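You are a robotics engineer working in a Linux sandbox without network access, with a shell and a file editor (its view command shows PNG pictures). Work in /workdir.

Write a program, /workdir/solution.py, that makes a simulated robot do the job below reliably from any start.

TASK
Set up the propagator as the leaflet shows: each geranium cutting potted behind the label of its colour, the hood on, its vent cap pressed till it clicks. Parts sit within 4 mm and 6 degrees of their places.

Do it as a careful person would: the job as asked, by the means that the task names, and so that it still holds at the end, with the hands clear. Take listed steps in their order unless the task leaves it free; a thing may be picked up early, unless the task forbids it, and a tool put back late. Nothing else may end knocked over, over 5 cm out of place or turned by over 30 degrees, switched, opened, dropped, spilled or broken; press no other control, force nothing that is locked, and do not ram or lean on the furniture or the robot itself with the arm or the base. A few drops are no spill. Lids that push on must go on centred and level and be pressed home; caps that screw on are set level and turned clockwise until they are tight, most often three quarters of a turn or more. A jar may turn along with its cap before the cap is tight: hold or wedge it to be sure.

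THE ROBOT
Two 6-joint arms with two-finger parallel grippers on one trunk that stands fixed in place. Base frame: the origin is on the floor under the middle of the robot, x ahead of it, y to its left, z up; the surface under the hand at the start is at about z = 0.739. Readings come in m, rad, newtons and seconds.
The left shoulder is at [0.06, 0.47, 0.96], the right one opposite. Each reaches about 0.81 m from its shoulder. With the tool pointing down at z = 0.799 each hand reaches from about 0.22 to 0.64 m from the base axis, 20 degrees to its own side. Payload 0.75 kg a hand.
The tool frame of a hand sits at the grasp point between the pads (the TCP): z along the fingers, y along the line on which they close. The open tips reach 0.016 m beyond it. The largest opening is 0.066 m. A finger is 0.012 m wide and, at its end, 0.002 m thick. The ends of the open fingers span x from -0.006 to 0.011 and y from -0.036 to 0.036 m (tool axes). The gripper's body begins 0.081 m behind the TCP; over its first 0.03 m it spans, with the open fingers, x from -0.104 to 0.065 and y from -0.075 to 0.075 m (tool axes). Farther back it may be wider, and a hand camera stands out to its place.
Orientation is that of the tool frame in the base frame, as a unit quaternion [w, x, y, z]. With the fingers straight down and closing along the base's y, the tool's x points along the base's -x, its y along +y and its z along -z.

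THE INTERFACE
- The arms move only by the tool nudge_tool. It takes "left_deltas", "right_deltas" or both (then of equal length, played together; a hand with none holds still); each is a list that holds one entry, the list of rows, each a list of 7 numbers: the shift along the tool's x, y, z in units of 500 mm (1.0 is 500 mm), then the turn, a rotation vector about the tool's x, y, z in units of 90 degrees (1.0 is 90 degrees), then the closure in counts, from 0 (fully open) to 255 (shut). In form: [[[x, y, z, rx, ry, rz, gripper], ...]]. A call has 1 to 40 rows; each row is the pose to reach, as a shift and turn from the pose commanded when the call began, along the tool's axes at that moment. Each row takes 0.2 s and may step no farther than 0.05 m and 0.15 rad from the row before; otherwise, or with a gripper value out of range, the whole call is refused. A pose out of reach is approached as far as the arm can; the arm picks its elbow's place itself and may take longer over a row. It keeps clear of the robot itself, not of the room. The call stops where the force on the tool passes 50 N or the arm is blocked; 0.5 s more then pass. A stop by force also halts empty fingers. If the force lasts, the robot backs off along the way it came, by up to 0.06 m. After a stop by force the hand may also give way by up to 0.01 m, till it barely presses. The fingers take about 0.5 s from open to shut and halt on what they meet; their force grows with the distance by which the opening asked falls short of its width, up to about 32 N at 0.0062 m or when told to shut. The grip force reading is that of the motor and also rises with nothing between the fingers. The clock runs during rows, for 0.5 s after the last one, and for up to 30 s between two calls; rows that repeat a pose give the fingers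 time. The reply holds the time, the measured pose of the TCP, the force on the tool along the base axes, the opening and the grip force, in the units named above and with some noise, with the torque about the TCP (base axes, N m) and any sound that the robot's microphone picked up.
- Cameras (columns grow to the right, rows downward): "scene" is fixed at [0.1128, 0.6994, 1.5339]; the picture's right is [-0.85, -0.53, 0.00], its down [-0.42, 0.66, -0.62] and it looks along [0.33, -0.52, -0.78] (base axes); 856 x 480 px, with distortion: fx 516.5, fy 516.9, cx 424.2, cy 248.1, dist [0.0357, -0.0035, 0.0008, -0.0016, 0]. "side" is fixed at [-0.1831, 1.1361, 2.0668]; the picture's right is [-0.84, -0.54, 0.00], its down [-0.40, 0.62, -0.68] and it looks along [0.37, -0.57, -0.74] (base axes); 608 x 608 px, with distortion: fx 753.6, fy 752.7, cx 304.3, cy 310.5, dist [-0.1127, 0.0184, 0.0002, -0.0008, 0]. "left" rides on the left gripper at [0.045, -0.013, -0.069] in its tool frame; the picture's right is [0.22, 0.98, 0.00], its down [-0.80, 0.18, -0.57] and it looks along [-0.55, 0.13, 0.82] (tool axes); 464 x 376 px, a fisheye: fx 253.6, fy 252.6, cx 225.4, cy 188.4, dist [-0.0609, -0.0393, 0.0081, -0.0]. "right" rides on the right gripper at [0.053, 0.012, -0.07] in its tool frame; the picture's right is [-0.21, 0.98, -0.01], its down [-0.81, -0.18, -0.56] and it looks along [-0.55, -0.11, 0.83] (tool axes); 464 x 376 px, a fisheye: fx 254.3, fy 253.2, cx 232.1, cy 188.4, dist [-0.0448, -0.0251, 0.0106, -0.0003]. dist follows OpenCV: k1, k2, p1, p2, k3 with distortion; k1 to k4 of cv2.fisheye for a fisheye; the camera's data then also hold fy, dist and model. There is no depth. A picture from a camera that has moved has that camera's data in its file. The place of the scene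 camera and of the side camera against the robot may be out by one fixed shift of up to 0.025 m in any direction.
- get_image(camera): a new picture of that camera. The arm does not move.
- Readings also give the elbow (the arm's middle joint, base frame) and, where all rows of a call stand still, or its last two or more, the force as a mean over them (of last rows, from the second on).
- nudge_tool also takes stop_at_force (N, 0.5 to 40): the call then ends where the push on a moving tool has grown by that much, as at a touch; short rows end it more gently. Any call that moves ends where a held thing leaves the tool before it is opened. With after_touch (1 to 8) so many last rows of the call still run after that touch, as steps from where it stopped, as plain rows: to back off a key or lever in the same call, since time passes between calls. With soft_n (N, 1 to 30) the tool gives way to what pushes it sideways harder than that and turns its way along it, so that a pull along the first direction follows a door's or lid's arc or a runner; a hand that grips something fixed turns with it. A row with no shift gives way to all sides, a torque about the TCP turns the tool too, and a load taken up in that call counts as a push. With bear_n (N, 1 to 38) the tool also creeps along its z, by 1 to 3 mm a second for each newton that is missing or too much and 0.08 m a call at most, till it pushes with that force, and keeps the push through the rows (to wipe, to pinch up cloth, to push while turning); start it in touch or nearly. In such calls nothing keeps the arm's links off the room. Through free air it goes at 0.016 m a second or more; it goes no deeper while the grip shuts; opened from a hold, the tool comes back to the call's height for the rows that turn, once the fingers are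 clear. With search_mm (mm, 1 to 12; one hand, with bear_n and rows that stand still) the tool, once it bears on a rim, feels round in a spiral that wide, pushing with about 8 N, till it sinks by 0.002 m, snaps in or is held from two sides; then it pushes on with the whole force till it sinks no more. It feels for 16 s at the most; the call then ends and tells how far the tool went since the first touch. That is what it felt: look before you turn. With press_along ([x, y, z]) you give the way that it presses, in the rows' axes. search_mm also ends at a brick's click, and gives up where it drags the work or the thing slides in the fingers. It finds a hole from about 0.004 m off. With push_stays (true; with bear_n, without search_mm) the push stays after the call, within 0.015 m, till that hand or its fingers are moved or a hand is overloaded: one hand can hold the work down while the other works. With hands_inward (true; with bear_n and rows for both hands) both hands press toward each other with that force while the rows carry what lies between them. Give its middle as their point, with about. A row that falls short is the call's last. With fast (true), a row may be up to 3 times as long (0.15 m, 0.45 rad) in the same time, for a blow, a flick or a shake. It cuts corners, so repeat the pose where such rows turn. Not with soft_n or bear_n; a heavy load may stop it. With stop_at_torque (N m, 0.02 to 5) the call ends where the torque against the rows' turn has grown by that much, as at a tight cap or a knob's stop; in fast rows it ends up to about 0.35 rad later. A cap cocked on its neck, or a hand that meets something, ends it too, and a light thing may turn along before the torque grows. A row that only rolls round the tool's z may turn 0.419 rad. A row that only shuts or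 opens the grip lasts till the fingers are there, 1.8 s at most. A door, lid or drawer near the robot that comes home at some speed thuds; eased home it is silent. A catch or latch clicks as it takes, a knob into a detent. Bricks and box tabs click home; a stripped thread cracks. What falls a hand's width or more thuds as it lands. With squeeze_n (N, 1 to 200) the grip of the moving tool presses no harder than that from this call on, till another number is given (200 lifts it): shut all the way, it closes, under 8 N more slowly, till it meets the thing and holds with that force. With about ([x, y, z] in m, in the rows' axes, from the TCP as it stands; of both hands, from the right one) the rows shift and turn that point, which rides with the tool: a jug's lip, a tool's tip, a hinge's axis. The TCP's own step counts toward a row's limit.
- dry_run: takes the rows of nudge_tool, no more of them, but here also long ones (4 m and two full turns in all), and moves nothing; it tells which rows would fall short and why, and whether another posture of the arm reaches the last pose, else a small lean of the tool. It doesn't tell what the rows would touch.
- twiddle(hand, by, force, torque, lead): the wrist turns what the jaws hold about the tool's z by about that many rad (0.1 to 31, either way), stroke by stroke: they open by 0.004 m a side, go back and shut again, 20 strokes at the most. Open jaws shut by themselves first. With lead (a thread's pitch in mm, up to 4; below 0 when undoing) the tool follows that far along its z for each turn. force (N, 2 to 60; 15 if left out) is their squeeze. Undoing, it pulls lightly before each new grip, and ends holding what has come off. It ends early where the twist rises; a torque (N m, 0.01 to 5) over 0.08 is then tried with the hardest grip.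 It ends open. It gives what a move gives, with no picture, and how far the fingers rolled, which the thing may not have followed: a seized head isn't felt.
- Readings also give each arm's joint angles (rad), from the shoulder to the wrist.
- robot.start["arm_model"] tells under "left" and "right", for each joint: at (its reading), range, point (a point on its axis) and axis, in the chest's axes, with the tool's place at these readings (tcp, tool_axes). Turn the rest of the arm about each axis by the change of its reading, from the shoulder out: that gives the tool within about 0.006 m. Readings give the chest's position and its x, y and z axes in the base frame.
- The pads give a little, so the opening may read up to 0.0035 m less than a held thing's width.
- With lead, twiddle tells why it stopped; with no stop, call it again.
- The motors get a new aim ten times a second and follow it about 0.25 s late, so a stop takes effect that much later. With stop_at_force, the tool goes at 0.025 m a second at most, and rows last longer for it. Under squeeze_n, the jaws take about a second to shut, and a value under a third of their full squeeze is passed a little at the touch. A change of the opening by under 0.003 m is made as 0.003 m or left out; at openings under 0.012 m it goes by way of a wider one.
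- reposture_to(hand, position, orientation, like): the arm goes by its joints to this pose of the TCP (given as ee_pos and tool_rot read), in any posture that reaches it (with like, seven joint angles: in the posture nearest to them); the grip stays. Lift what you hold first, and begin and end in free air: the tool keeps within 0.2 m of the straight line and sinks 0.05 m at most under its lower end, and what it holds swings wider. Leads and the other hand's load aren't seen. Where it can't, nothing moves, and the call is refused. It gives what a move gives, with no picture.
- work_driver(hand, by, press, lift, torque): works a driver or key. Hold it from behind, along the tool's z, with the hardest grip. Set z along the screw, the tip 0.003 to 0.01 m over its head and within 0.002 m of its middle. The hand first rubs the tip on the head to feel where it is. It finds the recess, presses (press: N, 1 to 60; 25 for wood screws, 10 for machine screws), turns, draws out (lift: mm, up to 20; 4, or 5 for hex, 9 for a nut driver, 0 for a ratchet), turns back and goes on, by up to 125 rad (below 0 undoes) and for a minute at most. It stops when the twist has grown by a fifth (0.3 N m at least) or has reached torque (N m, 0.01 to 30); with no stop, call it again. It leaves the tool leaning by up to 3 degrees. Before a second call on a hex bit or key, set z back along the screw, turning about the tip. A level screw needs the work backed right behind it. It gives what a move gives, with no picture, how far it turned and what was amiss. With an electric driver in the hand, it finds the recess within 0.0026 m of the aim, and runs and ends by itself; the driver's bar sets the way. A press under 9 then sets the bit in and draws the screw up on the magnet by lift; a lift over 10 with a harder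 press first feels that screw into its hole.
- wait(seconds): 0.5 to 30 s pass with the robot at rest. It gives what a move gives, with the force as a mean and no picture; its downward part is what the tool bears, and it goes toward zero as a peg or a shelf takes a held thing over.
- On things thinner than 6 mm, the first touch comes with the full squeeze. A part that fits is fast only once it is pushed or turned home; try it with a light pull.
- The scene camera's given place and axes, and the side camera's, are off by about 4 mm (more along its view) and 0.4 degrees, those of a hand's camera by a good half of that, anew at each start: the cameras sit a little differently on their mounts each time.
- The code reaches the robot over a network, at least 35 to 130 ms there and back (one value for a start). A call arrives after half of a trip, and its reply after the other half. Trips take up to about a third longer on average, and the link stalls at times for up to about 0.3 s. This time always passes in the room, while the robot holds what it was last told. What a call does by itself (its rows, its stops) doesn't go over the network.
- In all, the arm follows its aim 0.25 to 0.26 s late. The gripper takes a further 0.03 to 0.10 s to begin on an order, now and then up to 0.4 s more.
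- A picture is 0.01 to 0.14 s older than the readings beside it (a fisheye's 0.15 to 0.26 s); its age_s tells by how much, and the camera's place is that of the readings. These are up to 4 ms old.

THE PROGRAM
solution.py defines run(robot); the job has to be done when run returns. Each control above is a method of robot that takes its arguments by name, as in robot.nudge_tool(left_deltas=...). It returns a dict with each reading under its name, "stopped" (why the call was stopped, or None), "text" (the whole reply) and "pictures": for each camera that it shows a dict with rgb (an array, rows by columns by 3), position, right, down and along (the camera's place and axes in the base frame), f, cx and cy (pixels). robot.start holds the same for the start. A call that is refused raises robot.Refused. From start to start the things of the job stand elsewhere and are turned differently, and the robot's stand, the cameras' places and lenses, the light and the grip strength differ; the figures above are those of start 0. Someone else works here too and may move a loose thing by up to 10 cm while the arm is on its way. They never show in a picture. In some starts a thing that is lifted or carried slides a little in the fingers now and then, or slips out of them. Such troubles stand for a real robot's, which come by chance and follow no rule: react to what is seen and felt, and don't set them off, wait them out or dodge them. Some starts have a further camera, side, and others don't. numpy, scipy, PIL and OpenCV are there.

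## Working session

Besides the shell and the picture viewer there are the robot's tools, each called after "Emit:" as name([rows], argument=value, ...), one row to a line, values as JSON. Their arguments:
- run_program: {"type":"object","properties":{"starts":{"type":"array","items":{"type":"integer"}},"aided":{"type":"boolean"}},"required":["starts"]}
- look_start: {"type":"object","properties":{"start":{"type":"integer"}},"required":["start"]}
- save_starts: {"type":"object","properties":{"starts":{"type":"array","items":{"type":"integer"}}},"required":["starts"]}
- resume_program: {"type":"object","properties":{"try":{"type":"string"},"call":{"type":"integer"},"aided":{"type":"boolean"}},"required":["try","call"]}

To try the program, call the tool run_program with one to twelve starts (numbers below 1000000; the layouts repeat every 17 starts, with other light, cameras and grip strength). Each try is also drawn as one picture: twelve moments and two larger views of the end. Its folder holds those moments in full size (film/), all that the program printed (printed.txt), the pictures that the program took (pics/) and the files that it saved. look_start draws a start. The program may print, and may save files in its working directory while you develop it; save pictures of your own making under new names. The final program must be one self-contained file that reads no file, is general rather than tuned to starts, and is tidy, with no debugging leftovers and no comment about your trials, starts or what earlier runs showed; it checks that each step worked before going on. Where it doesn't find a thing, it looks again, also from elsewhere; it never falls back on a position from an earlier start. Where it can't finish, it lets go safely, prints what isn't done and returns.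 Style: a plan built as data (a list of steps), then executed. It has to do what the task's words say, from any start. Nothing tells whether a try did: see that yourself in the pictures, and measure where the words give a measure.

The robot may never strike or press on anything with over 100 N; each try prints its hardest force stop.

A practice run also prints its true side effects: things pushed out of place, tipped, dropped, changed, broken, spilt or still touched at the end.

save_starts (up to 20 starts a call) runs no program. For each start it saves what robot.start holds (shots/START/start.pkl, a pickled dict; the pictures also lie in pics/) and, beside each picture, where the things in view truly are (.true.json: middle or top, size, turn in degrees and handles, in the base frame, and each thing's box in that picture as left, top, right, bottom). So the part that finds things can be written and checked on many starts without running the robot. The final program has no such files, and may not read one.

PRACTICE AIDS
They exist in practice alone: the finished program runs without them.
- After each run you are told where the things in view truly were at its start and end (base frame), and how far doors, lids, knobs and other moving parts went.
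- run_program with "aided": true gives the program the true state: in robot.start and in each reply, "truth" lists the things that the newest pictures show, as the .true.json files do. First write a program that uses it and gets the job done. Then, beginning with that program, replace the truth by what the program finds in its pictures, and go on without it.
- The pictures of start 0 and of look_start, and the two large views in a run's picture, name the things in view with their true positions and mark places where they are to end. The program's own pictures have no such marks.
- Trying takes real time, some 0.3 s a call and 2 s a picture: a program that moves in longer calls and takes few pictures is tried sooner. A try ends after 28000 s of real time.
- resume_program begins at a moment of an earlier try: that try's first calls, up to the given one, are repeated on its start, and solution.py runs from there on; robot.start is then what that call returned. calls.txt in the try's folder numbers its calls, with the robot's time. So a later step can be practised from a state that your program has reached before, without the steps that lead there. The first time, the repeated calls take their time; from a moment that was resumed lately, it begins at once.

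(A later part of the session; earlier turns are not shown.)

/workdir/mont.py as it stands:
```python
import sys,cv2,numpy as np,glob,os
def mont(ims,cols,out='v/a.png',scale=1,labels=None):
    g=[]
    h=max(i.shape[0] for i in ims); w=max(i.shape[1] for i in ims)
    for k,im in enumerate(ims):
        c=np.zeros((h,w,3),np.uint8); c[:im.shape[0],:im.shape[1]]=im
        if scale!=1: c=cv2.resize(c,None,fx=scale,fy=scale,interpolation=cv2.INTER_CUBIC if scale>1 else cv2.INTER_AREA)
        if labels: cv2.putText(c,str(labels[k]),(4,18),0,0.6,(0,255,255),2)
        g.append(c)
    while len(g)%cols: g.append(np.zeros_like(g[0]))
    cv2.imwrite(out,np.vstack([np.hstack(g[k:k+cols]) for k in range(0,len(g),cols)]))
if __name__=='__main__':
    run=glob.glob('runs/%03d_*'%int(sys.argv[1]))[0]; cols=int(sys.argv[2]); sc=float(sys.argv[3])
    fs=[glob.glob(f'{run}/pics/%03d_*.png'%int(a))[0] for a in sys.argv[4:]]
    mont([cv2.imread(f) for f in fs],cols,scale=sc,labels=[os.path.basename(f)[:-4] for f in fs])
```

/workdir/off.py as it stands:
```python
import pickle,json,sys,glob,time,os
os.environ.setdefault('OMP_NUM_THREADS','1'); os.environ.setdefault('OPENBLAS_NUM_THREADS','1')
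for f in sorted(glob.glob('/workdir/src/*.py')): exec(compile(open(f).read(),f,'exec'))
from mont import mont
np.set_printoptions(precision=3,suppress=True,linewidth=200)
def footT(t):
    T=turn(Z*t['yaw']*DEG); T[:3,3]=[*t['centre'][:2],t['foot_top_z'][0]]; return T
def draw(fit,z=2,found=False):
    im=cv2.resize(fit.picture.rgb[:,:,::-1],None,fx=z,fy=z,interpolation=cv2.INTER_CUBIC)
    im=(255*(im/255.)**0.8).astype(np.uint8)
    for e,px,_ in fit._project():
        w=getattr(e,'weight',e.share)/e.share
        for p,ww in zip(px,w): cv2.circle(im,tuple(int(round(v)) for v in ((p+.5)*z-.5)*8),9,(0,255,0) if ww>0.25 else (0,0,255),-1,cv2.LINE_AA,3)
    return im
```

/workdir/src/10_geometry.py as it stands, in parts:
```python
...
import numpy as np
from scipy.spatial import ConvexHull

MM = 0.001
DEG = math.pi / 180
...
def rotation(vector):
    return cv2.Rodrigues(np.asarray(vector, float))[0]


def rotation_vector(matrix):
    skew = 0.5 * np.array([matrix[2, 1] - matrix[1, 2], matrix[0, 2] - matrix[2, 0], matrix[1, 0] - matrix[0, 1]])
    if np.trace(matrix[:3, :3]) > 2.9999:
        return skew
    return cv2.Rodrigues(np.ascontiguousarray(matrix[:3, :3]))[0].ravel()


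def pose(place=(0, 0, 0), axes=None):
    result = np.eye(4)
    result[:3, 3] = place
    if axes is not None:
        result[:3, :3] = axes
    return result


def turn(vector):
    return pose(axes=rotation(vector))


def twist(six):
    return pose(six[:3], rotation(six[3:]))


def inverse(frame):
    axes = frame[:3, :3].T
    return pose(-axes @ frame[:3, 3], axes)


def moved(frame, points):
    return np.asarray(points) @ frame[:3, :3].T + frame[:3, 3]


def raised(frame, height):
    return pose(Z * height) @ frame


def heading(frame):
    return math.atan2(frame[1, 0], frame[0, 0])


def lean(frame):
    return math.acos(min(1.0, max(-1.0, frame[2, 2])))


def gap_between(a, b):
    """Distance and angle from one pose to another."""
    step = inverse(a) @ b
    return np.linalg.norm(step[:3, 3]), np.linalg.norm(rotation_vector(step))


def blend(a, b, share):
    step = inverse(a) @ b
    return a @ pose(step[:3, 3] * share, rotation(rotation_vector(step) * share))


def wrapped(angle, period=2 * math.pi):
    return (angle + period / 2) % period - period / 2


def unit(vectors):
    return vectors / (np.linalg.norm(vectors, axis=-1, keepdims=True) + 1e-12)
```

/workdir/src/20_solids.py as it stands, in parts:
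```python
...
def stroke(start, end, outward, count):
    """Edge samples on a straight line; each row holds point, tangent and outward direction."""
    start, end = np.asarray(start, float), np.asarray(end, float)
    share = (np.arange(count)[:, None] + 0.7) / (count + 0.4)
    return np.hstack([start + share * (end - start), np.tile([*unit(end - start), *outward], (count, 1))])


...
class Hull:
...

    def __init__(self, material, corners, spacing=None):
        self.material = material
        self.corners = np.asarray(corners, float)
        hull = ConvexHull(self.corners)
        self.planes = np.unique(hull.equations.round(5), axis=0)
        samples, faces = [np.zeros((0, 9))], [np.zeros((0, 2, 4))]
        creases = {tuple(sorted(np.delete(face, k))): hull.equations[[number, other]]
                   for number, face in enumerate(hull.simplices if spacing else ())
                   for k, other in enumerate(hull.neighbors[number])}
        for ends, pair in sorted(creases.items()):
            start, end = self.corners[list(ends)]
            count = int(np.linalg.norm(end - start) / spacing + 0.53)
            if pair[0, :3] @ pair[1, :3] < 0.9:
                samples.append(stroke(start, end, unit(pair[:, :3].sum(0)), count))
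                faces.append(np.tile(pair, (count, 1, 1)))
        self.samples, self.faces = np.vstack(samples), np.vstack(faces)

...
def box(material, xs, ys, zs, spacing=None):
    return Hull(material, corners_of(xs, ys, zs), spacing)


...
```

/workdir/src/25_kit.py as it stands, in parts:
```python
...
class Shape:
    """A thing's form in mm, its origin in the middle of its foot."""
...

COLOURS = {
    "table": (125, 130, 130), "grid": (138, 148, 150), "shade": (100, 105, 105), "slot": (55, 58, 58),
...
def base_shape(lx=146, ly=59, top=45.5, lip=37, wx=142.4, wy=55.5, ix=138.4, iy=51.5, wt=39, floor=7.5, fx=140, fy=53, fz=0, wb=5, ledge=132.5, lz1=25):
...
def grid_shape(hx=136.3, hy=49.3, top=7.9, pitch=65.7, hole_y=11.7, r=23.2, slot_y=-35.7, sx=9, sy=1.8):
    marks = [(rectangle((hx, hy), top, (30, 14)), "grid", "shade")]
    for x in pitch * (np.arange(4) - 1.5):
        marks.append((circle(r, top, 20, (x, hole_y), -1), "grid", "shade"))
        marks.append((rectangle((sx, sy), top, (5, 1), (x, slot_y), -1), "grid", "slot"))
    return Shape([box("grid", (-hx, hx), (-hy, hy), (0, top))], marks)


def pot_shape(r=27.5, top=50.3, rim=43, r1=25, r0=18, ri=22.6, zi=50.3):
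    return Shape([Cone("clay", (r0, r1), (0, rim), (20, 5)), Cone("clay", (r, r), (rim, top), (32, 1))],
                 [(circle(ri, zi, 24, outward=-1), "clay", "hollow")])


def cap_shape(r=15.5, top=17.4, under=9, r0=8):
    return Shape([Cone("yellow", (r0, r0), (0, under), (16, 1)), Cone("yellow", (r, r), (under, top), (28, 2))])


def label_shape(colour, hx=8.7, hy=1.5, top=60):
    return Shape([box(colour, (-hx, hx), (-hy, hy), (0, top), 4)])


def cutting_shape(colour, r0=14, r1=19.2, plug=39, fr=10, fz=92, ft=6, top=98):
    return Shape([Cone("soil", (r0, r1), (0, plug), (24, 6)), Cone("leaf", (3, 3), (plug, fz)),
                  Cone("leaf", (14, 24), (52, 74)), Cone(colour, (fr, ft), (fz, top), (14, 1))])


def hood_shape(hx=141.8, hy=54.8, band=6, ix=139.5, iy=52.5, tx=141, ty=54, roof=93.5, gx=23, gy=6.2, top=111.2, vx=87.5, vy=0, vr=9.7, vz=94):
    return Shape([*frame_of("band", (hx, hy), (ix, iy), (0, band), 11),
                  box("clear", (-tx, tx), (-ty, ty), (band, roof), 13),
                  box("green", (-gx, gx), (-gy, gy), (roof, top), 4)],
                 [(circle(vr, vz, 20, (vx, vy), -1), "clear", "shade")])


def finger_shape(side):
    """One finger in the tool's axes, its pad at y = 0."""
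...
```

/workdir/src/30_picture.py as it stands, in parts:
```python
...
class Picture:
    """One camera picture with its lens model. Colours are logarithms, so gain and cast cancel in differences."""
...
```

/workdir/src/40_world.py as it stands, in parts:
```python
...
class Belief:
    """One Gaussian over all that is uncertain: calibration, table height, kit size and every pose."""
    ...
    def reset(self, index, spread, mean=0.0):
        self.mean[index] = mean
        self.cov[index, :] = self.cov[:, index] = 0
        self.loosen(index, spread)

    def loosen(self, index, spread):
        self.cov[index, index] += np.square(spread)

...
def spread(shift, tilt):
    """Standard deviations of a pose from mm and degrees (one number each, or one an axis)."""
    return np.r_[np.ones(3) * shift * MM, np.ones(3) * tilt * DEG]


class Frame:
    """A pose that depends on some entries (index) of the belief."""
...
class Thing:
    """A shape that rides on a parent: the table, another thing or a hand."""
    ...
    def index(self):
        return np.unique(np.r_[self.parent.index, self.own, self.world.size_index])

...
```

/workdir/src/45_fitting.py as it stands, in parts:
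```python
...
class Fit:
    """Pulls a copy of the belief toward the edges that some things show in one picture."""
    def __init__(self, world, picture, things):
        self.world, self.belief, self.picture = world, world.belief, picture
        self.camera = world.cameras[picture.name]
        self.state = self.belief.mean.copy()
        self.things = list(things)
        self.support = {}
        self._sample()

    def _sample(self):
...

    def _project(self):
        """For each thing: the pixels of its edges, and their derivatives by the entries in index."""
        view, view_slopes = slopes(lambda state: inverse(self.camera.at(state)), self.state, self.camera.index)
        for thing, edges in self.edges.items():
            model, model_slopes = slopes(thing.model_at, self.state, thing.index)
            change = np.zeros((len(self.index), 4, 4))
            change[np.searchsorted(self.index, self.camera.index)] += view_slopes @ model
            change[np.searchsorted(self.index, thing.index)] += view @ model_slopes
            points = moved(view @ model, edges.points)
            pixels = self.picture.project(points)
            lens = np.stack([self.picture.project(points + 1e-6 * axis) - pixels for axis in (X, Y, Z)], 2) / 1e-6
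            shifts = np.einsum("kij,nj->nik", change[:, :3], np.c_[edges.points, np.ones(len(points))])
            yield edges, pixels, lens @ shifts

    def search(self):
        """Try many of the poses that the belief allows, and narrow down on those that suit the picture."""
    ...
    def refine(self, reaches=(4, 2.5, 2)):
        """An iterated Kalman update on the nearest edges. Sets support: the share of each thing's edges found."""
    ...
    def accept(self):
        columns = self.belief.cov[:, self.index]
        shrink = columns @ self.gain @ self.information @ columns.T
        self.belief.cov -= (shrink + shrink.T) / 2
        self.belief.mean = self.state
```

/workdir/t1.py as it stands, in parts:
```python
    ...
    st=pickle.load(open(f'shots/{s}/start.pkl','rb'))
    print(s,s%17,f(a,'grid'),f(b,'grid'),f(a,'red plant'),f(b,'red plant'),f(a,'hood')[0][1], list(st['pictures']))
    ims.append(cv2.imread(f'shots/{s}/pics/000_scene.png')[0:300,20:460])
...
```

```bash
cd /workdir
python - <<'E'
import re
s=open('src/25_kit.py').read()
s=re.sub(r'def base_shape\(.*\):','def base_shape(lx=145.7, ly=58.6, top=44.8, lip=35.5, wx=140.8, wy=53.8, ix=138.3, iy=51, wt=39.4, floor=8.6, fx=140.6, fy=53.5, fz=1, wb=2.5, ledge=132, lz1=28.8):',s)
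s=re.sub(r'def grid_shape\(.*\):','def grid_shape(hx=136.3, hy=49.35, top=7.9, pitch=65.72, hole_y=11.7, r=23.3, slot_y=-35.67, sx=9.14, sy=1.93):',s)
s=re.sub(r'def pot_shape\(.*\):','def pot_shape(r=27.6, top=50.5, rim=46, r1=26.9, r0=18, ri=22.7, zi=50.6):',s)
s=re.sub(r'def cap_shape\(.*\):','def cap_shape(r=14.8, top=16.8, under=7, r0=8.1):',s)
s=re.sub(r'def label_shape\(.*\):','def label_shape(colour, hx=8.5, hy=1.45, top=60):',s)
s=re.sub(r'def cutting_shape\(.*\):','def cutting_shape(colour, r0=14, r1=19.2, plug=39.3, fr=9.7, fz=93, ft=6.3, top=98.5):',s)
s=re.sub(r'def hood_shape\(.*\):','def hood_shape(hx=141, hy=54, band=7.3, ix=140, iy=53, tx=141, ty=53.7, roof=93.1, gx=23.1, gy=6.2, top=111, vx=87, vy=0, vr=10.5, vz=93.1):',s)
open('src/25_kit.py','w').write(s)
s=open('src/20_solids.py').read()
s=s.replace("""        samples, faces = [np.zeros((0, 9))], [np.zeros((0, 2, 4))]
""","""        samples, faces, skin = [np.zeros((0, 9))], [np.zeros((0, 2, 4))], [self.corners]
""").replace("""                   for number, face in enumerate(hull.simplices if spacing else ())
                   for k, other in enumerate(hull.neighbors[number])}
        for ends, pair in sorted(creases.items()):
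            start, end = self.corners[list(ends)]
            count = int(np.linalg.norm(end - start) / spacing + 0.53)
            if pair[0, :3] @ pair[1, :3] < 0.9:
""","""                   for number, face in enumerate(hull.simplices) for k, other in enumerate(hull.neighbors[number])}
        for ends, pair in sorted(creases.items()):
            start, end = self.corners[list(ends)]
            length = np.linalg.norm(end - start)
            count = int(length / spacing + 0.53)
            if pair[0, :3] @ pair[1, :3] < 0.9:
                skin.append(stroke(start, end, Z, int(length / 10))[:, :3])
""").replace("self.samples, self.faces = np.vstack(samples), np.vstack(faces)","self.samples, self.faces, self.skin = np.vstack(samples), np.vstack(faces), np.vstack(skin)").replace("spacing=None","spacing=math.inf")
s=s.rstrip()+'''
        self.skin = np.vstack([solid.skin for solid in self.solids])

    def distance(self, points, enough):
        points = points[np.linalg.norm(points - self.middle, axis=1) < self.radius + enough]
        return min(solid.distance(points).min() for solid in self.solids) if len(points) else enough


def clearance(parts, obstacles, enough=30.0):
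    """The least gap in mm between two lists of (shape, model matrix) pairs."""
    for shape, model in parts:
        back = np.linalg.inv(model)
        for other, other_model in obstacles:
            relative = back @ other_model
            if np.linalg.norm(moved(relative, other.middle) - shape.middle) < shape.radius + other.radius + enough:
                enough = min(enough, shape.distance(moved(relative, other.skin), enough),
                             other.distance(moved(np.linalg.inv(relative), shape.skin), enough))
    return enough


'''
open('src/20_solids.py','w').write(s)
E
cat > src/50_arm.py <<'E'
# ---------------------------------------------------------------- the arms

UPPER_ARM, FOREARM, HAND = np.array([0.05955, 0, 0.3]), 0.3, 0.1997
JOINT_RANGE = np.array([[-3.0, -1.0, 0.36, -2.9, 0.2, -3.0], [3.0, 1.21, 2.9, 2.9, 2.17, 3.0]])
FINGERTIP = np.array([4.1, 0, 15.85]) * MM
WIDEST = 66 * MM
ROW_TIME, TURN_RATE = 0.2, 0.65
BRISK, STEADY, GENTLE = 0.2, 0.07, 0.025

FINGERS = {side: finger_shape(side) for side in (-1, 1)}
HAND_SHAPE = Shape([box("hand", (-35, 40), (-75, 75), (-150, -81)), box("hand", (-106, -30), (-30, 30), (-150, -81)),
                    box("hand", (30, 68), (-32, 32), (-115, -62)), box("hand", (-35, 35), (-45, 45), (-235, -150))])
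LINK_SHAPES = (Shape([box("hand", (-30, 85), (-55, 55), (-60, 335))]), Shape([box("hand", (-30, 30), (-50, 50), (0, 310))]))


def links_of(joints):
    """Poses of upper arm, forearm and tool, seen from the shoulder."""
    upper = turn(Z * joints[0]) @ turn(Y * joints[1])
    fore = upper @ pose(UPPER_ARM, rotation(Y * joints[2]))
    wrist = fore @ pose(Z * FOREARM, rotation(Z * joints[3]) @ rotation(Y * joints[4]))
    return upper, fore, wrist @ pose(Z * HAND, rotation(Z * joints[5]))


def joints_of(tool):
    """Joint angles, elbow up, for a tool pose seen from the shoulder. Out of reach, the arm is stretched."""
    wrist = tool[:3, 3] - tool[:3, 2] * HAND
    upper, crook = np.linalg.norm(UPPER_ARM), math.atan2(UPPER_ARM[0], UPPER_ARM[2])
    bend = math.acos(np.clip((wrist @ wrist - upper ** 2 - FOREARM ** 2) / (2 * upper * FOREARM), -1, 1))
    swing = math.atan2(wrist[1], wrist[0])
    lift = (math.atan2(math.hypot(*wrist[:2]), wrist[2]) - crook
            - math.atan2(FOREARM * math.sin(bend), upper + FOREARM * math.cos(bend)))
    rest = (rotation(Z * swing) @ rotation(Y * (lift + bend + crook))).T @ tool[:3, :3]
    return np.array([swing, lift, bend + crook, math.atan2(rest[1, 2], rest[0, 2]), lean(rest),
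                     math.atan2(rest[2, 1], -rest[2, 0])])


def hand_pose(fingertip, yaw, pitch=0.0):
    """The tool with its fingertips at a point: pointing down, tilted by pitch toward the direction yaw."""
    return pose(fingertip, rotation(Z * yaw) @ rotation(Y * (math.pi - pitch))) @ pose(-FINGERTIP)


def in_mm(frame):
    return frame @ np.diag([MM, MM, MM, 1])


def hand_parts(tool, gap):
    return [(HAND_SHAPE, in_mm(tool))] + [(FINGERS[side], in_mm(tool @ pose(Y * side * gap / 2))) for side in FINGERS]


def paced(path, speed):
    """Poses one row apart along a path, easing in and out."""
    clock = np.cumsum([0] + [max(far / speed, angle / TURN_RATE, 1e-6) for far, angle in map(gap_between, path, path[1:])])
    strides = np.ones(math.ceil(clock[-1] / ROW_TIME) + 1)
    strides[[0, -1]] = 0.6, 0.4
    places = np.interp(np.cumsum(strides) / strides.sum() * clock[-1], clock, np.arange(len(path))) - 1e-9
    return [blend(path[int(place)], path[int(place) + 1], place % 1) for place in places]


class Trouble(Exception):
    """A step went wrong in a way that calls for a fresh look."""


class Arm:
    """Moves a hand to true poses: it allows for the believed calibration and for the lag of its soft joints."""

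    def __init__(self, world, robot, side):
        self.world, self.robot, self.side = world, robot, side
        self.belief = belief = world.belief
        start = robot.start
        self.outward = 1 if side == "left" else -1
        self.shoulder = pose(np.add(start["chest position"], start["arm_model"][side]["point"][1]))
        self.stand = belief.add(spread([6, 6, 1], 0.2))
        self.offsets = belief.add(np.array([0.8, 0.5, 0.5, 3, 2.5, 3.5]) * DEG)
        self.jitter = belief.add(np.zeros(6))
        self.mount = belief.add(spread([1.8, 1.8, 3], 0.25))
        self.closure, self.held = 0, None
        self._read(start)
        self.command = self.shoulder @ links_of(self.joints)[2]
        self.command_known = False
        self.lag = np.zeros((2, 6))
        self.direction = np.zeros(6)
        self.aim = self.joints

        lens = inverse(self.command) @ Picture(side, start["pictures"][side]).told
        self.tool = Frame(belief, np.r_[self.stand, self.offsets, self.jitter], lambda state: self._links(state)[2])
        self.camera = Frame(belief, np.r_[self.tool.index, self.mount],
                            lambda state: self.tool.at(state) @ lens @ twist(state[self.mount]))
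        self.fingers = [Thing(world, f"{side} finger", FINGERS[way], scaled=False) for way in FINGERS]
        for finger, way in zip(self.fingers, FINGERS):
            jaw = Frame(belief, self.tool.index, lambda state, way=way: self.tool.at(state) @ pose(Y * way * self.gap / 2))
            finger.put(jaw, np.eye(4), spread([0, 0.1, 0], 0))

    def _read(self, reply):
        mirror = np.array([-1, 1, 1, -1, 1, -1]) if self.side == "left" else 1
        self.joints = np.delete(reply[f"{self.side}_joint angles"], 2) * mirror
        self.gap = reply[f"{self.side}_finger_gap"]
        self.force = np.array(reply[f"{self.side}_ft_force"])
        self.belief.reset(self.jitter, np.full(6, 0.0008))
        return reply

    def _links(self, state):
        shoulder = self.shoulder @ twist(state[self.stand])
        return [shoulder @ link for link in links_of(self.joints + state[self.offsets] + state[self.jitter])]

    def parts(self):
        return list(zip((*LINK_SHAPES, HAND_SHAPE), map(in_mm, self._links(self.belief.mean))))

    def joints_for(self, tool):
        state = self.belief.mean
        return joints_of(inverse(self.shoulder @ twist(state[self.stand])) @ tool) - state[self.offsets]

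    def leeway(self, tool):
        """How far, in rad, the joints stay from their limits at this pose: negative where it is out of reach."""
        joints = self.joints_for(tool)
        return min((joints - JOINT_RANGE[0]).min(), (JOINT_RANGE[1] - joints).min())

    def drawn_in(self, tool):
        """The pose, brought toward the shoulder as far as the arm's length requires."""
        inward = pose(unit((self.shoulder[:3, 3] - tool[:3, 3]) * [1, 1, 0]) * 3 * MM)
        for _ in range(100):
            joints = self.joints_for(tool)
            if joints[2] > JOINT_RANGE[0, 2] and joints[1] < JOINT_RANGE[1, 1]:
                break
            tool = inward @ tool
        return tool

    def _command_for(self, joints):
        """The pose to ask for so that the joints, which sag and rub, come to rest at these angles."""
        self.direction = np.clip(self.direction + (joints - self.aim) / 0.0015, -1, 1)
        self.aim = joints
        reach = np.linalg.norm(moved(links_of(joints)[1], Z * FOREARM)[:2])
        sag = np.array([0, -4 - 45 * reach, -7, 0, 0, 0]) / 1000
        friction = np.array([2.5, 6 + 23 * reach, 4, 2, 2, 2.5]) / 1000
        learnt = self.lag.mean(0) + self.direction * (self.lag[1] - self.lag[0]) / 2
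        asked = joints + sag + friction * self.direction + learnt
        return self.shoulder @ links_of(np.clip(asked, JOINT_RANGE[0] - 0.03, JOINT_RANGE[1] + 0.01))[2]

    def _learn(self):
        miss = np.clip(self.aim - self.joints, -0.03, 0.03)
        shares = np.full((2, 6), 0.75)
        shares[int(self.direction[1] < 0), 1] = 0.2
        self.lag = np.clip(self.lag + shares * miss, -0.06, 0.06)
        self.aim = self.aim - 0.75 * miss

    def send(self, commands, **options):
        """Play commanded poses, one a row."""
        poses = []
        for before, after in zip([self.command, *commands], commands):
            far, angle = gap_between(before, after)
            count = max(1, math.ceil(far / 0.049), math.ceil(angle / 0.148))
            poses += [blend(before, after, (number + 1) / count) for number in range(count)]
        for first in range(0, len(poses), 20):
            steps = [inverse(self.command) @ each for each in poses[first:first + 20]]
            rows = [[*(step[:3, 3] / 0.5).tolist(), *(rotation_vector(step) / (90 * DEG)).tolist(), self.closure]
                    for step in steps]
            reply = self._read(self.robot.nudge_tool(**{f"{self.side}_deltas": [rows]}, **options))
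            self.command = poses[first + len(steps) - 1]
            if reply["stopped"]:
                self.command_known = False
                self.command = self._command_for(self.joints)
                break
        return reply

    def follow(self, path, speed=STEADY, touching=False):
        """Move the tool along true poses. In free air, what it falls short by is allowed for from then on."""
        commands = [self._command_for(self.joints_for(self.drawn_in(tool))) for tool in paced([self.tool.pose, *path], speed)]
        reply = self.send(commands + commands[-1:])
        if reply["stopped"]:
            raise Trouble(f"the {self.side} arm was stopped: {reply['stopped']}")
        if not touching:
            self._learn()

    def travel(self, goal):
        """Rise above everything on the table, swing over and come down to the goal."""
        start = self.tool.pose
        if not self.command_known:
            self.follow([self._aloft(start)])
            self._renew_command()
            start = self.tool.pose
        self.follow([*map(self._aloft, self._swing(start, goal)), goal], BRISK)

    def _swing(self, start, goal):
        """Poses that carry the wrist round the shoulder and turn the hand the way that its last joint allows."""
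        ends = [moved(tool, -Z * HAND) - self.shoulder[:3, 3] for tool in (start, goal)]
        polar = np.array([[math.atan2(y, x), math.hypot(x, y), z] for x, y, z in ends])
        change = self.joints_for(goal) - self.joints_for(start)
        axes = goal[:3, :3] @ start[:3, :3].T
        rough = change[0] - change[5]
        yaw = rough + wrapped(math.atan2(axes[1, 0] - axes[0, 1], axes[0, 0] + axes[1, 1]) - rough)
        tilt = rotation_vector(rotation(-Z * yaw) @ axes)
        for share in np.linspace(0, 1, 13):
            angle, radius, height = polar[0] + share * (polar[1] - polar[0])
            wrist = self.shoulder[:3, 3] + [radius * math.cos(angle), radius * math.sin(angle), height]
            yield pose(wrist, rotation(Z * yaw * share) @ rotation(tilt * share) @ start[:3, :3]) @ pose(Z * HAND)

    def _aloft(self, tool):
        parts = hand_parts(tool, self.gap)
        if self.held:
            parts.append((self.held.shape, tool @ inverse(self.tool.pose) @ self.held.model))
        lowest = min(moved(model, shape.corners)[:, 2].min() for shape, model in parts)
        return raised(tool, max(0.0, self.world.ceiling() - lowest))

    def _renew_command(self):
        """After a stop the commanded pose is unknown: set it afresh, where the hand is."""
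        x, y, z, w = Rotation.from_matrix(self.command[:3, :3]).as_quat().tolist()
        self.lag[:] = 0
        self._read(self.robot.reposture_to(hand=self.side, position=self.command[:3, 3].tolist(), orientation=[w, x, y, z]))
        self.command_known = True

    def park(self):
        spot = self.shoulder[:3, 3] + [0.25, 0.2 * self.outward, 0.04]
        goal = hand_pose(spot, 30 * DEG * self.outward)
        if gap_between(self.tool.pose, goal)[0] > 0.06:
            self.travel(goal)

    def open_to(self, gap):
        self.closure = round(255 * max(0.0, 1 - gap / WIDEST))
        self.send([self.command])

    def shut(self, squeeze):
        self.closure = 255
        self.send([self.command], squeeze_n=squeeze)


E
sed -i 's/^from scipy.spatial import ConvexHull/from scipy.spatial import ConvexHull\nfrom scipy.spatial.transform import Rotation/' src/10_geometry.py
python - <<'E'
import pickle
st=pickle.load(open('/workdir/shots/0/start.pkl','rb')); print(list(st)); print(st['text'][:200] if 'text' in st else '')
import glob
print([s for s in glob.glob('/workdir/shots/*') if len(pickle.load(open(s+'/start.pkl','rb'))['pictures'])<4])
E
```

```text
['stopped', 'text', 't', 'left_ee_pos', 'left_tool_rot', 'left_ft_force', 'left_ft_torque', 'left_finger_gap', 'left_finger_force', 'left_joint angles', 'left_elbow', 'right_ee_pos', 'right_tool_rot', 'right_ft_force', 'right_ft_torque', 'right_finger_gap', 'right_finger_force', 'right_joint angles', 'right_elbow', 'chest position', 'chest axes', 'pictures', 'arm_model']
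t: 0.0
left_ee_pos: [0.2709, 0.1046, 1.0738]
left_tool_rot: [-0.003, 0.001, 1.0, 0.006]
left_ft_force: [0.4, 0.2, -0.4]
left_ft_torque: [0.0, -0.03, 0.0]
left_finger_gap: 0.0661
left_finger_force: 0.1
[]
```

```bash
cd /workdir && cat > src/55_scene.py <<'E'
# ---------------------------------------------------------------- the table and what is on it

TABLE_HEIGHT = 0.739
LEAFLET_ORDER = ("red", "white", "pink", "purple")  # from the robot's left to its right
WELL_SEEN = 0.5


@dataclass(frozen=True)
class Grip:
    """Where the fingertips hold a thing (mm), the hand's yaw against it, and the width between the pads."""
    point: tuple
    yaw: float
    width: float
    opening: float


@dataclass(frozen=True)
class Kind:
    """How a kind of part is handled. Heights are mm above its seat."""
    grips: tuple
    turns: int  # how many turns about its upright axis leave it the same
    squeeze: float
    entry: float  # where it can first touch what takes it
    release: float
    play: float  # how far off it may be at the entry


ROUND = 24
BASE = Kind((), 2, 0, 0, 0, 0)
GRID = Kind(tuple(Grip((0, 11.7, 1.5), yaw * DEG, 19.5, 36) for yaw in (90, -90)), 1, 25, 17, 1, 0.9)
POT = Kind((Grip((0, 0, 42), 0, 55, 66),), ROUND, 12, 29, 2, 2.0)
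CUTTING = Kind((Grip((0, 0, 32), 0, 38, 62),), ROUND, 4, 48, 12, 1.5)
LABEL = Kind((Grip((0, 0, 48), 0, 3, 22),), 2, 20, 28.2, 10, 0.35)
HOOD = Kind(tuple(Grip((0, 0, 99), yaw * DEG, 46.2, 64) for yaw in (90, -90)), 1, 32, 7, 0, 0.9)
CAP = Kind((Grip((0, 0, 9), 0, 30, 48),), ROUND, 20, 8, 4, 0.6)


class Part(Thing):
    def __init__(self, world, name, shape, kind):
        super().__init__(world, name, shape)
        self.kind = kind

    def turns(self):
        return [turn(Z * angle) for angle in np.linspace(0, 2 * math.pi, self.kind.turns, endpoint=False)]

    def shift_to(self, parent, uncertainty):
        """Let the part ride on another parent, just where it is."""
        local = inverse(parent.pose) @ self.pose
        local[:3, 3] /= self.world.size if isinstance(parent, Thing) else 1
        self.put(parent, local, self._observable(uncertainty))

    def doubt(self, uncertainty):
        self.belief.loosen(self.own, self._observable(uncertainty))

    def _observable(self, uncertainty):
        return uncertainty * np.r_[np.ones(5), self.kind.turns != ROUND]


class World:
    def __init__(self, robot):
        self.robot = robot
        self.belief = belief = Belief()
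        self.size_index = belief.add([0.025], 1.0)[0]
        height = belief.add([0.012], TABLE_HEIGHT)
        self.table = Frame(belief, height, lambda state: pose(Z * state[height]))
        self.arms = {side: Arm(self, robot, side) for side in ("left", "right")}
        self.cameras = {name: self.arms[name].camera if name in self.arms else self._fixed_camera(Picture(name, data))
                        for name, data in robot.start["pictures"].items()}
        kit = [("base", base_shape(), BASE), ("grid", grid_shape(), GRID), ("hood", hood_shape(), HOOD),
               ("cap", cap_shape(), CAP)]
        for colour in LEAFLET_ORDER:
            kit += [(f"{colour} pot", pot_shape(), POT), (f"{colour} cutting", cutting_shape(colour), CUTTING),
                    (f"{colour} label", label_shape(colour), LABEL)]
        self.parts = {name: Part(self, name, shape, kind) for name, shape, kind in kit}

    def _fixed_camera(self, picture):
        error = self.belief.add(spread(13, 0.5))
        return Frame(self.belief, error, lambda state: picture.told @ twist(state[error]))

    @property
    def size(self):
        return self.belief.mean[self.size_index]

    def known(self):
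        return [part for part in self.parts.values() if part.parent]

    def placed(self):
        return self.known() + [finger for arm in self.arms.values() for finger in arm.fingers]

    def screens(self, camera):
        return [part for side, arm in self.arms.items() if side != camera for part in arm.parts()]

    def standing(self):
        return [part for part in self.known() if all(part is not arm.held for arm in self.arms.values())]

    def obstacles(self, *exempt):
        return [(part.shape, part.model) for part in self.standing() if part not in exempt]

    def ceiling(self):
        """A height that clears everything on the table."""
        tops = [moved(model, shape.corners)[:, 2].max() for shape, model in self.obstacles()]
        return max([self.table.pose[2, 3] + 0.115, *tops]) + 0.025

    def picture(self, camera):
        return Picture(camera, self.robot.get_image(camera=camera)["pictures"][camera])

    def fit(self, picture, things):
        """Fit things together, leaving out those that the picture doesn't bear out. Gives each one's support."""
        fit = Fit(self, picture, things).search().refine()
        support = dict(fit.support)
        if min(support.values(), default=1) < WELL_SEEN:
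            fit.keep([thing for thing in support if support[thing] >= WELL_SEEN]).refine((2.5, 2))
        if fit.edges:
            fit.accept()
        return support

    def look(self, camera, *doubted):
        """Update the belief from a new picture: first by the things at rest, then each doubted one by itself."""
        picture = self.picture(camera)
        support = self.fit(picture, [part for part in self.standing() if part not in doubted])
        for thing in doubted:
            support.update(self.fit(picture, [thing]))
        return support


E
cat > src/70_handling.py <<'E'
# ---------------------------------------------------------------- choosing how to hold and carry a part

PITCHES = np.array([0, 7, -7, 14, -14, 21, -21, 28, -28, 34, 40, 45, 50, 55]) * DEG


@dataclass
class Seat:
    """Where a part belongs: on which parent, and at what place on it (mm)."""
    parent: object
    place: tuple

    def pose(self, world):
        return self.parent.pose @ pose(np.array(self.place) * MM * (world.size if isinstance(self.parent, Thing) else 1))


@dataclass
class Hold:
    cost: float
    arm: Arm
    grip: Grip
    tool: np.ndarray  # in the part's frame


def awkwardness(arm, tool, gap, obstacles):
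    """The cost of a tool pose: tilt, nearness to the joints' limits and to other things. Infinite if it can't be had."""
    leeway = min(arm.leeway(tool), arm.leeway(raised(tool, 0.06)))
    if leeway < 0.02:
        return math.inf
    parts = hand_parts(tool, gap)
    room = clearance(parts, obstacles)
    room = min(room, (moved(parts[0][1], HAND_SHAPE.corners)[:, 2].min() - arm.world.table.pose[2, 3]) / MM)
    if room < 1.5:
        return math.inf
    tilt = math.pi - lean(tool)
    return ((tilt / 0.4) ** 2 + (max(0.0, 0.25 - leeway) / 0.12) ** 2 + (6 / room) ** 2
            + 0.04 * arm.joints_for(tool)[5] ** 2)


def choose_hold(world, part, start, goal, arms):
    """The easiest way for one of these arms to take a part at one pose and let it go at another."""
    obstacles = world.obstacles(part)
    best = Hold(math.inf, None, None, None)
    for pitch, arm, grip in itertools.product(PITCHES, arms, part.kind.grips):
        if (pitch / 0.4) ** 2 >= best.cost:
            continue
        plain = hand_pose(np.array(grip.point) * MM * world.size, grip.yaw, pitch)
        tools = [each @ plain for each in part.turns()]
        leaving = min(awkwardness(arm, goal @ tool, (grip.width + 7) * MM, obstacles) for tool in tools)
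        for tool in tools if leaving < best.cost else ():
            cost = leaving + awkwardness(arm, start @ tool, grip.opening * MM, obstacles)
            if cost < best.cost:
                best = Hold(cost, arm, grip, tool)
    return best


E
python - <<'E'
s=open('/workdir/src/45_fitting.py').read()
s=s.replace('''    def _project(self):''','''    def keep(self, things):
        self.things = things
        self._sample()
        return self

    def _project(self):''')
s=s.replace('''        self.things = list(things)
        self.support = {}
        self._sample()
''','''        self.keep(things)
''').replace("        self.things = things\n        self._sample()\n        return self","        self.things, self.support = things, {}\n        self._sample()\n        return self")
open('/workdir/src/45_fitting.py','w').write(s)
E
sed -i '1s/^import math/import itertools\nimport math/' src/10_geometry.py
cat > fake.py <<'E'
from off import *
class FakeRobot:
    def __init__(s,n): s.start=pickle.load(open(f'/workdir/shots/{n}/start.pkl','rb'))
def truth_of(n):
    T={}
    for f in glob.glob(f'/workdir/shots/{n}/pics/*.true.json'):
        for t in json.load(open(f))['things']: T[(t['name'],*t['centre'])]=t
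    return list(T.values())
def names(truth):
    out={}; pots=sorted([t for t in truth if 'clay' in t['name']],key=lambda t:t['centre'][1])
    for c,t in zip(LEAFLET_ORDER,pots): out[c+' pot']=t
    for t in truth:
        w=t['name'].split()
        if w[-1] in('cutting','label'): out[w[0]+' '+w[-1]]=t
        elif w[-1] in('base','grid','hood','cap'): out[w[-1]]=t
    return out
def true_world(n):
    w=World(FakeRobot(n)); N=names(truth_of(n)); w.belief.mean[w.size_index]=N['base']['size'][0]/.292; w.belief.mean[w.table.index]=N['base']['foot_top_z'][0]
    for k,t in N.items():
        T=footT(t); T[2,3]=0.0055*('label' in k)
        if k=='base' and T[1,0]>0: T=T@turn(Z*np.pi)
        w.parts[k].put(w.table,T,np.zeros(6))
    return w
E
cat > t4.py <<'E'
from fake import *
for n in range(17):
    w=true_world(n); P=w.parts; t=time.time()
    xs=dict(zip(LEAFLET_ORDER,65.72*(np.arange(4)-1.5))); R=LEAFLET_ORDER[::-1]
    st=[('grid',Seat(P['base'],(0,0,28.8)))]+[(c+' pot',Seat(P['grid'],(xs[c],11.7,-20.2))) for c in R]+[(c+' cutting',Seat(P[c+' pot'],(0,0,5))) for c in xs]+[(c+' label',Seat(P['grid'],(xs[c],-35.7,-20.2))) for c in R]+[('hood',Seat(P['base'],(0,0,39.4))),('cap',Seat(P['hood'],(87,0,86)))]
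    o=[]
    for k,s in st:
        p=P[k]
        if p.parent:
            h=choose_hold(w,p,p.pose,raised(s.pose(w),p.kind.release*MM),w.arms.values())
            o.append('%s%2d/%-2.0f'%(h.arm.side[0],round(180-lean(h.tool)/DEG),h.cost) if h.arm else '  --  ')
        else: o.append('  ??  ')
        p.put(s.parent,pose(np.array(s.place)*MM),np.zeros(6))
    print('%2d'%n,o[0],'|',*o[1:5],'|',*o[5:9],'|',*o[9:13],'|',*o[13:],'%.0fs'%(time.time()-t))
E
python t4.py
```

```text
Traceback (most recent call last):
  File "/workdir/t4.py", line 10, in <module>
    h=choose_hold(w,p,p.pose,raised(s.pose(w),p.kind.release*MM),w.arms.values())
  File "/workdir/src/70_handling.py", line 48, in choose_hold
    leaving = min(awkwardness(arm, goal @ tool, (grip.width + 7) * MM, obstacles) for tool in tools)
  File "/workdir/src/70_handling.py", line 48, in <genexpr>
    leaving = min(awkwardness(arm, goal @ tool, (grip.width + 7) * MM, obstacles) for tool in tools)
                  ~~~~~~~~~~~^^^^^^^^^^^^^^^^^^^^^^^^^^^^^^^^^^^^^^^^^^^^^^^^^^^^
  File "/workdir/src/70_handling.py", line 30, in awkwardness
    room = clearance(parts, obstacles)
  File "/workdir/src/20_solids.py", line 111, in clearance
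    enough = min(enough, shape.distance(moved(relative, other.skin), enough),
                         ^^^^^^^^^^^^^^
AttributeError: 'Shape' object has no attribute 'distance'
```

```bash
cd /workdir && python - <<'E'
a=open('src/20_solids.py').read(); b=open('src/25_kit.py').read()
i=b.index('COLOURS = {'); head=b[:i].rstrip(); b=b[i:]
a=a.replace('\n        self.skin = np.vstack([solid.skin','\n\n\n'+head+'\n        self.skin = np.vstack([solid.skin')
open('src/20_solids.py','w').write(a); open('src/25_kit.py','w').write(b)
E
sed -n 92,112p src/20_solids.py; python t4.py
```

```text
            angle = math.atan2(eye[1], eye[0]) + side * math.acos(np.clip(cosine, -1, 1))
            radial = np.array([math.cos(angle), math.sin(angle), 0])
            samples.append(stroke(radial * r0 + Z * z0, radial * r1 + Z * z1, radial, self.counts[1]))
            shown.append(np.full(self.counts[1], abs(cosine) < 0.9))
        return np.vstack(samples), np.concatenate(shown)


@dataclass
class Shape:
    """A thing's form in mm, its origin in the middle of its foot."""
    solids: list
    marks: list = field(default_factory=list)  # (samples, material inside, material outside) on upper faces

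    def __post_init__(self):
        self.corners = np.vstack([solid.corners for solid in self.solids])
        self.middle = (self.corners.min(0) + self.corners.max(0)) / 2
        self.radius = np.linalg.norm(self.corners - self.middle, axis=1).max()
        self.skin = np.vstack([solid.skin for solid in self.solids])

    def distance(self, points, enough):
        points = points[np.linalg.norm(points - self.middle, axis=1) < self.radius + enough]
 0 l 0/0  | l14/1  l 0/0  l 0/0  l 0/0  |   --     --     --     --   | l 0/1  l 0/1  l 0/1  l 0/1  | l45/10 r45/14 3s
 1 l 0/0  | l14/1  l 0/0  l 0/0  l 0/0  |   --     --     --     --   | l 7/1  l 7/1  l 7/1  l 7/1  | l55/15 r34/8  3s
 2 l 7/1  | l21/2  l14/1  l 7/0  l 0/0  |   --     --     --     --   | l14/2  l 0/1  l 0/1  l 0/1  | l45/9  r 7/1  3s
 3 l 0/0  | l14/2  l 7/0  l 0/0  l 0/0  |   --     --     --     --   | l 7/2  l 7/1  l 7/1  l 7/1  | l40/7  r34/8  3s
 4 l 0/0  | l 0/0  l 0/0  l 0/0  l 0/0  |   --     --     --     --   | l 7/1  l 7/2  l 7/1  l 7/1  | l14/1  l34/11 4s
 5 l 0/0  | l 0/0  l 0/0  l 0/0  l 0/0  |   --     --     --     --   |   --   l 0/1  l 7/1  l21/4  | l14/1    --   4s
 6 l 0/0  | l 0/0  l 0/0  l 0/0  l 0/0  |   --     --     --     --   | l 7/1  l 7/1  l 7/1  l 7/1  | l21/2  l21/8  4s
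 7 l 0/0  | l 7/1  l 0/0  l 0/0  l 0/0  |   --     --     --     --   | l 0/1  l 7/4  l 7/2  l 0/1  | l34/5  r45/14 3s
 8 l 7/0  | l21/2  l 7/1  l 0/0  l 0/0  |   --     --     --     --   | l14/2  l 0/1  l 7/1  l 7/1  | l34/5  r40/12 3s
 9 l 0/0  | l 0/0  l 0/0  l 0/0  l 0/0  |   --     --     --     --   | l 7/1  l 7/1  l 7/1  l 7/1  | l14/2  l50/30 4s
10 l14/1  | l21/3  l14/1  l 7/1  l 0/0  |   --     --     --     --   | l14/3  l 7/1  l 7/1  l 7/1  | l50/14 r40/11 2s
11 l 0/0  | l 0/0  l 0/0  l 0/0  l 0/0  |   --     --     --     --   | l 0/1  l 0/1  l 0/1  l 0/1  | l 7/0  l28/9  4s
12 l 0/0  | l 0/0  l 0/0  l 0/0  l 0/0  |   --     --     --     --   | l 7/1  l 7/1  l 7/1  l 7/1  | l 7/0  l28/8  4s
13 l 7/0  | l21/2  l 7/1  l 0/0  l 0/0  |   --     --     --     --   | l14/2  l 7/1  l 7/2  l 7/1  | l50/11 r40/12 3s
14 l21/2  | l28/5  l21/2  l14/1  l 7/0  |   --     --     --     --   | l28/7  l14/2  l 7/1  l 7/1  |   --   r28/6  2s
15 l 7/0  | l21/2  l 7/1  l 0/0  l 0/0  |   --     --     --     --   | l14/3  l 0/1  l 7/1  l 7/1  | l40/6  r28/8  3s
16 l 0/0  | l 0/0  l 0/0  l 0/0  l 0/0  |   --     --     --     --   | l 7/1  l 7/1  l 7/1  l 7/1  | l 7/0    --   3s
```

```bash
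cd /workdir && python - <<'E'
s=open('src/70_handling.py').read()
s=s.replace('''def choose_hold(world, part, start, goal, arms):
    """The easiest way for one of these arms to take a part at one pose and let it go at another."""
    obstacles = world.obstacles(part)
''','''def choose_hold(world, part, start, seat, arms):
    """The easiest way for one of these arms to take a part at a pose and let it go over a seat."""
    obstacles = world.obstacles(part, seat.parent)
    goal = raised(seat.pose(world), part.kind.release * MM)
''')
open('src/70_handling.py','w').write(s)
s=open('src/50_arm.py').read()
s=s.replace('''    def park(self):''','''    def view(self, point, swerve=0.0, pitch=0.0, distance=0.3):
        """A tool pose from which the hand's camera faces a point. swerve turns it from the shoulder's line of sight."""
        x, y, _ = point - self.shoulder[:3, 3]
        tool = hand_pose((0, 0, 0), math.atan2(y, x) + swerve, pitch)
        return self.drawn_in(self._aloft(pose(point - moved(tool @ self.lens, Z * distance)) @ tool))

    def park(self):''').replace("        lens = inverse","        self.lens = inverse").replace("@ lens @","@ self.lens @")
s=s.replace('''    def open_to(self, gap):
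        self.closure = round(255 * max(0.0, 1 - gap / WIDEST))
        self.send([self.command])
''','''    def open_to(self, gap):
        closure = round(255 * max(0.0, 1 - gap / WIDEST))
        if closure != self.closure:
            self.closure = closure
            self.send([self.command])
''')
open('src/50_arm.py','w').write(s)
E
cat > src/75_worker.py <<'E'
# ---------------------------------------------------------------- taking and seating parts

ON_TABLE = np.array([1, 1, 0, 0, 0, 1])


class Worker:
    def __init__(self, world):
        self.world = world

    def call(self, arm):
        """Give this arm the table to itself."""
        for other in self.world.arms.values():
            if other is not arm:
                other.park()

    def calibrate(self, arm):
        world = self.world
        self.call(arm)
        middle = (world.parts["base"].middle + world.parts["grid"].middle) / 2 + Y * 0.1 * arm.outward
        for swerve, pitch in ((0, 0), (55, -10), (-55, 10), (0, -20)):
            arm.travel(arm.view(middle, swerve * DEG, pitch * DEG))
            world.look(arm.side)
        world.look(arm.side, *arm.fingers)

    def take(self, part, hold):
        world, arm = self.world, hold.arm
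        self.call(arm)
        arm.open_to(hold.grip.opening * MM)
        for back, move, doubt in ((70, arm.travel, 4), (22, arm.follow, 1)):
            move([part.pose @ hold.tool @ pose(-Z * back * MM)] if back < 50 else part.pose @ hold.tool @ pose(-Z * back * MM))
            part.doubt(spread(doubt, doubt) * ON_TABLE)
            if world.look(arm.side, part).get(part, 0) < WELL_SEEN:
                raise Trouble(f"the {part.name} is not where it was")
        for back in (9, 0):
            arm.follow([part.pose @ hold.tool @ pose(-Z * back * MM)], GENTLE)
        arm.shut(part.kind.squeeze)
        if abs(arm.gap / MM - hold.grip.width * world.size) > 6:
            raise Trouble(f"the fingers missed the {part.name}")
        arm.held = part
        part.put(arm.tool, inverse(hold.tool), np.zeros(6))
        part.doubt(spread(2.5, 3))
        arm.follow([raised(arm.tool.pose, 0.05)])
        world.look(arm.side, part)

    def tool_for(self, arm, goal):
        return goal @ inverse(arm.held.pose) @ arm.tool.pose

    def set_down(self, part, hold, seat):
        world, arm, kind = self.world, hold.arm, part.kind
        obstacles = world.obstacles(part, seat.parent)
        facing = min(part.turns(), key=lambda each: awkwardness(
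            arm, self.tool_for(arm, raised(seat.pose(world), kind.release * MM) @ each), arm.gap + 7 * MM, obstacles))

        def above(height):
            return self.tool_for(arm, raised(seat.pose(world), height * MM * world.size) @ facing)

        arm.travel(above(kind.entry + 30))
        world.look(arm.side, part)
        for height in (14, 7, 3):
            arm.follow([above(kind.entry + height)], GENTLE)
            world.look(arm.side, part)
        arm.follow([above(kind.release)], GENTLE, touching=True)
        world.look(arm.side, part)
        arm.open_to(arm.gap + 9 * MM)
        arm.held = None
        part.put(seat.parent, pose(np.array(seat.place) * MM) @ facing, np.zeros(6))
        part.doubt(spread(3, 3))
        arm.follow([raised(arm.tool.pose, 0.07)])
        arm.open_to(WIDEST)
        world.look(arm.side, part)


E
cat > dev.py <<'E'

# ================= development harness (not part of the final program)
import pickle, time, os, traceback
np.set_printoptions(precision=1, suppress=True, linewidth=220)
_LOG = open("log.txt", "w", buffering=1)
class Rec:
    def __init__(s, robot):
        s.r, s.start, s.Refused, s.n, s.pics, s.t, s.truth, s.calls = robot, robot.start, robot.Refused, 0, 0, 0.0, robot.start.get("truth"), []
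    def __getattr__(s, name):
        def call(**kw):
            s.n += 1
            r = getattr(s.r, name)(**kw)
            s.t = r.get("t", s.t)
            if name == "get_image": s.pics += 1; s.truth = r.get("truth")
            else:
                x = [l for l in r.get("text", "").split("\n") if l and not l.startswith(("left_", "right_", "chest", "t:", "truth"))]
                if x: log("   TEXT", name, " | ".join(x)[:400])
            s.calls.append((name, kw, {k: v for k, v in r.items() if k != "pictures"}))
            return r
        return call
REC = None
def log(*a): print("%3d %5.1f" % (REC.n, REC.t), *a, file=_LOG)
def six(T): return np.r_[T[:3, 3] / MM, rotation_vector(T) / DEG]
def wdiff(a, b): return np.r_[(a[:3, 3] - b[:3, 3]) / MM, rotation_vector(a[:3, :3] @ b[:3, :3].T) / DEG]
def true_of(part):
    w = part.name.split()
    c = [t for t in REC.truth or [] if t["name"].endswith(w[-1]) and (len(w) == 1 or w[1] == "pot" or t["name"].startswith(w[0]))]
    return min(c, key=lambda t: np.linalg.norm(t["centre"] - part.middle)) if c else None
def terr(part):
    t = true_of(part) if isinstance(part, Part) and part.parent else None
    if not t: return ""
    return "err%s yaw%.0f tilt %.0f/%s" % ((part.middle - t["centre"]) / MM, 0 if part.kind.turns == ROUND else wrapped(heading(part.pose) / DEG - t["yaw"], 180), lean(part.pose) / DEG, t.get("tilt"))
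def snapshot(w):
    return dict(mean=w.belief.mean.copy(), cov=w.belief.cov.copy(),
                parts={k: (None if p.parent is None else "table" if p.parent is w.table else getattr(p.parent, "name", None) or [s for s, a in w.arms.items() if a.tool is p.parent][0], p.local.copy()) for k, p in w.parts.items()},
                arms={s: dict(held=a.held and a.held.name, **{k: np.copy(v) if isinstance(v, np.ndarray) else v for k, v in vars(a).items() if isinstance(v, (np.ndarray, float, int, bool))}) for s, a in w.arms.items()})
def restore(w, s):
    w.belief.mean, w.belief.cov = s["mean"].copy(), np.array(s["cov"], float)
    for k, (par, local) in s["parts"].items():
        w.parts[k].parent = None if par is None else w.table if par == "table" else w.arms[par].tool if par in w.arms else w.parts[par]; w.parts[k].local = local
    for side, d in s["arms"].items():
        vars(w.arms[side]).update(d); w.arms[side].held = d["held"] and w.parts[d["held"]]
SNAPS = {}
def wrap(cls, name):
    def deco(f):
        old = getattr(cls, name)
        setattr(cls, name, lambda self, *a, **k: f(old, self, *a, **k))
    return deco
@wrap(World, "picture")
def _(old, w, camera):
    p = old(w, camera); s = snapshot(w); s["cov"] = s["cov"].astype(np.float32); SNAPS[REC.pics] = [camera, s, None]; return p
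@wrap(World, "look")
def _(old, w, camera, *doubted, **k):
    t = time.process_time(); sup = old(w, camera, *doubted, **k); s = snapshot(w); del s["cov"]; SNAPS[REC.pics][2] = s
    log("look#%d" % REC.pics, camera, "n%d" % len(sup), "weak", {t.name: round(float(v), 2) for t, v in sup.items() if v < 0.6 and t not in doubted},
        *["| %s %.2f %s" % (d.name, sup.get(d, -1), terr(d)) for d in doubted], "%.1fs" % (time.process_time() - t))
    return sup
@wrap(Arm, "follow")
def _(old, a, path, *args, **k):
    try: return old(a, path, *args, **k)
    finally: log("  move", a.side[0], (moved(path[-1], FINGERTIP) - a.world.table.pose[:3, 3]) / MM, "miss", wdiff(a.tool.pose, path[-1]), "F", a.force)
@wrap(Arm, "shut")
def _(old, a, *args, **k):
    old(a, *args, **k); log("  shut gap %.1f" % (a.gap / MM))
def init_from_truth(w):
    T = REC.start["truth"]; dice = np.random.default_rng(0); pots = iter(LEAFLET_ORDER)
    for t in sorted(T, key=lambda t: -t["centre"][1]):
        n = t["name"].split()
        k = next(pots) + " pot" if n[-1] == "pot" else n[0] + " " + n[-1] if n[-1] in ("cutting", "label") else n[-1]
        yaw = t["yaw"] if k != "base" else wrapped(t["yaw"] + 90, 180) - 90
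        w.parts[k].put(w.table, pose([*(t["centre"][:2] + dice.normal(0, .002, 2)), 0.0055 * ("label" in k)], rotation(Z * yaw * DEG)), np.zeros(6))
        w.parts[k].doubt(spread(4, 2) * ON_TABLE)
def dev_run(robot, body):
    global REC
    REC = Rec(robot)
    try: body(REC)
    except Exception:
        log(traceback.format_exc()); print(traceback.format_exc()[-300:])
    finally:
        pickle.dump(dict(start=START[0] if START else robot.start, snaps=SNAPS, calls=REC.calls, checks=CHECKS), open("dev.pkl", "wb"))
CHECKS, START = {}, []
def checkpoint(w, name):
    CHECKS[name] = snapshot(w); log("=== CHECKPOINT", name)
def resumed(run, name):
    d = pickle.load(open(f"/workdir/runs/{run}/dev.pkl", "rb")); REC.start = d["start"]; START.append(d["start"])
    w = World(REC); restore(w, d["checks"][name]); return w
XS = dict(zip(LEAFLET_ORDER, 65.72 * (np.arange(4) - 1.5)))
E
cat > ex5.py <<'E'
def steps(P):
    R=LEAFLET_ORDER[::-1]
    return [('grid',Seat(P['base'],(0,0,28.8)))]+[(c+' pot',Seat(P['grid'],(XS[c],11.7,-20.2))) for c in R]+[(c+' cutting',Seat(P[c+' pot'],(0,0,5))) for c in XS]+[(c+' label',Seat(P['grid'],(XS[c],-35.7,-20.2))) for c in R]+[('hood',Seat(P['base'],(0,0,39.4))),('cap',Seat(P['hood'],(87,0,86)))]
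def body(robot):
    w=World(robot); k=Worker(w); init_from_truth(w); P=w.parts
    for a in w.arms.values(): a.park()
    w.look('scene')
    for s in('right','left'): k.calibrate(w.arms[s]); a=w.arms[s]; log(s,w.belief.mean[a.offsets]/DEG,w.belief.mean[a.stand]/spread(1,1),w.belief.mean[a.mount]/spread(1,1))
    log(w.size,w.table.pose[2,3],*['\n'+p.name+terr(p) for p in P.values()])
    for n,s in steps(P)[:7]:
        checkpoint(w,n); h=choose_hold(w,P[n],P[n].pose,s,w.arms.values()); log(n,h.cost,h.arm and (h.arm.side,180-lean(h.tool)/DEG))
        k.take(P[n],h); k.set_down(P[n],h,s); log('SEAT',n,six(inverse(s.pose(w))@P[n].pose))
def run(robot): dev_run(robot,body)
E
cat src/*.py dev.py ex5.py > solution.py
```

```text
(no output)
```

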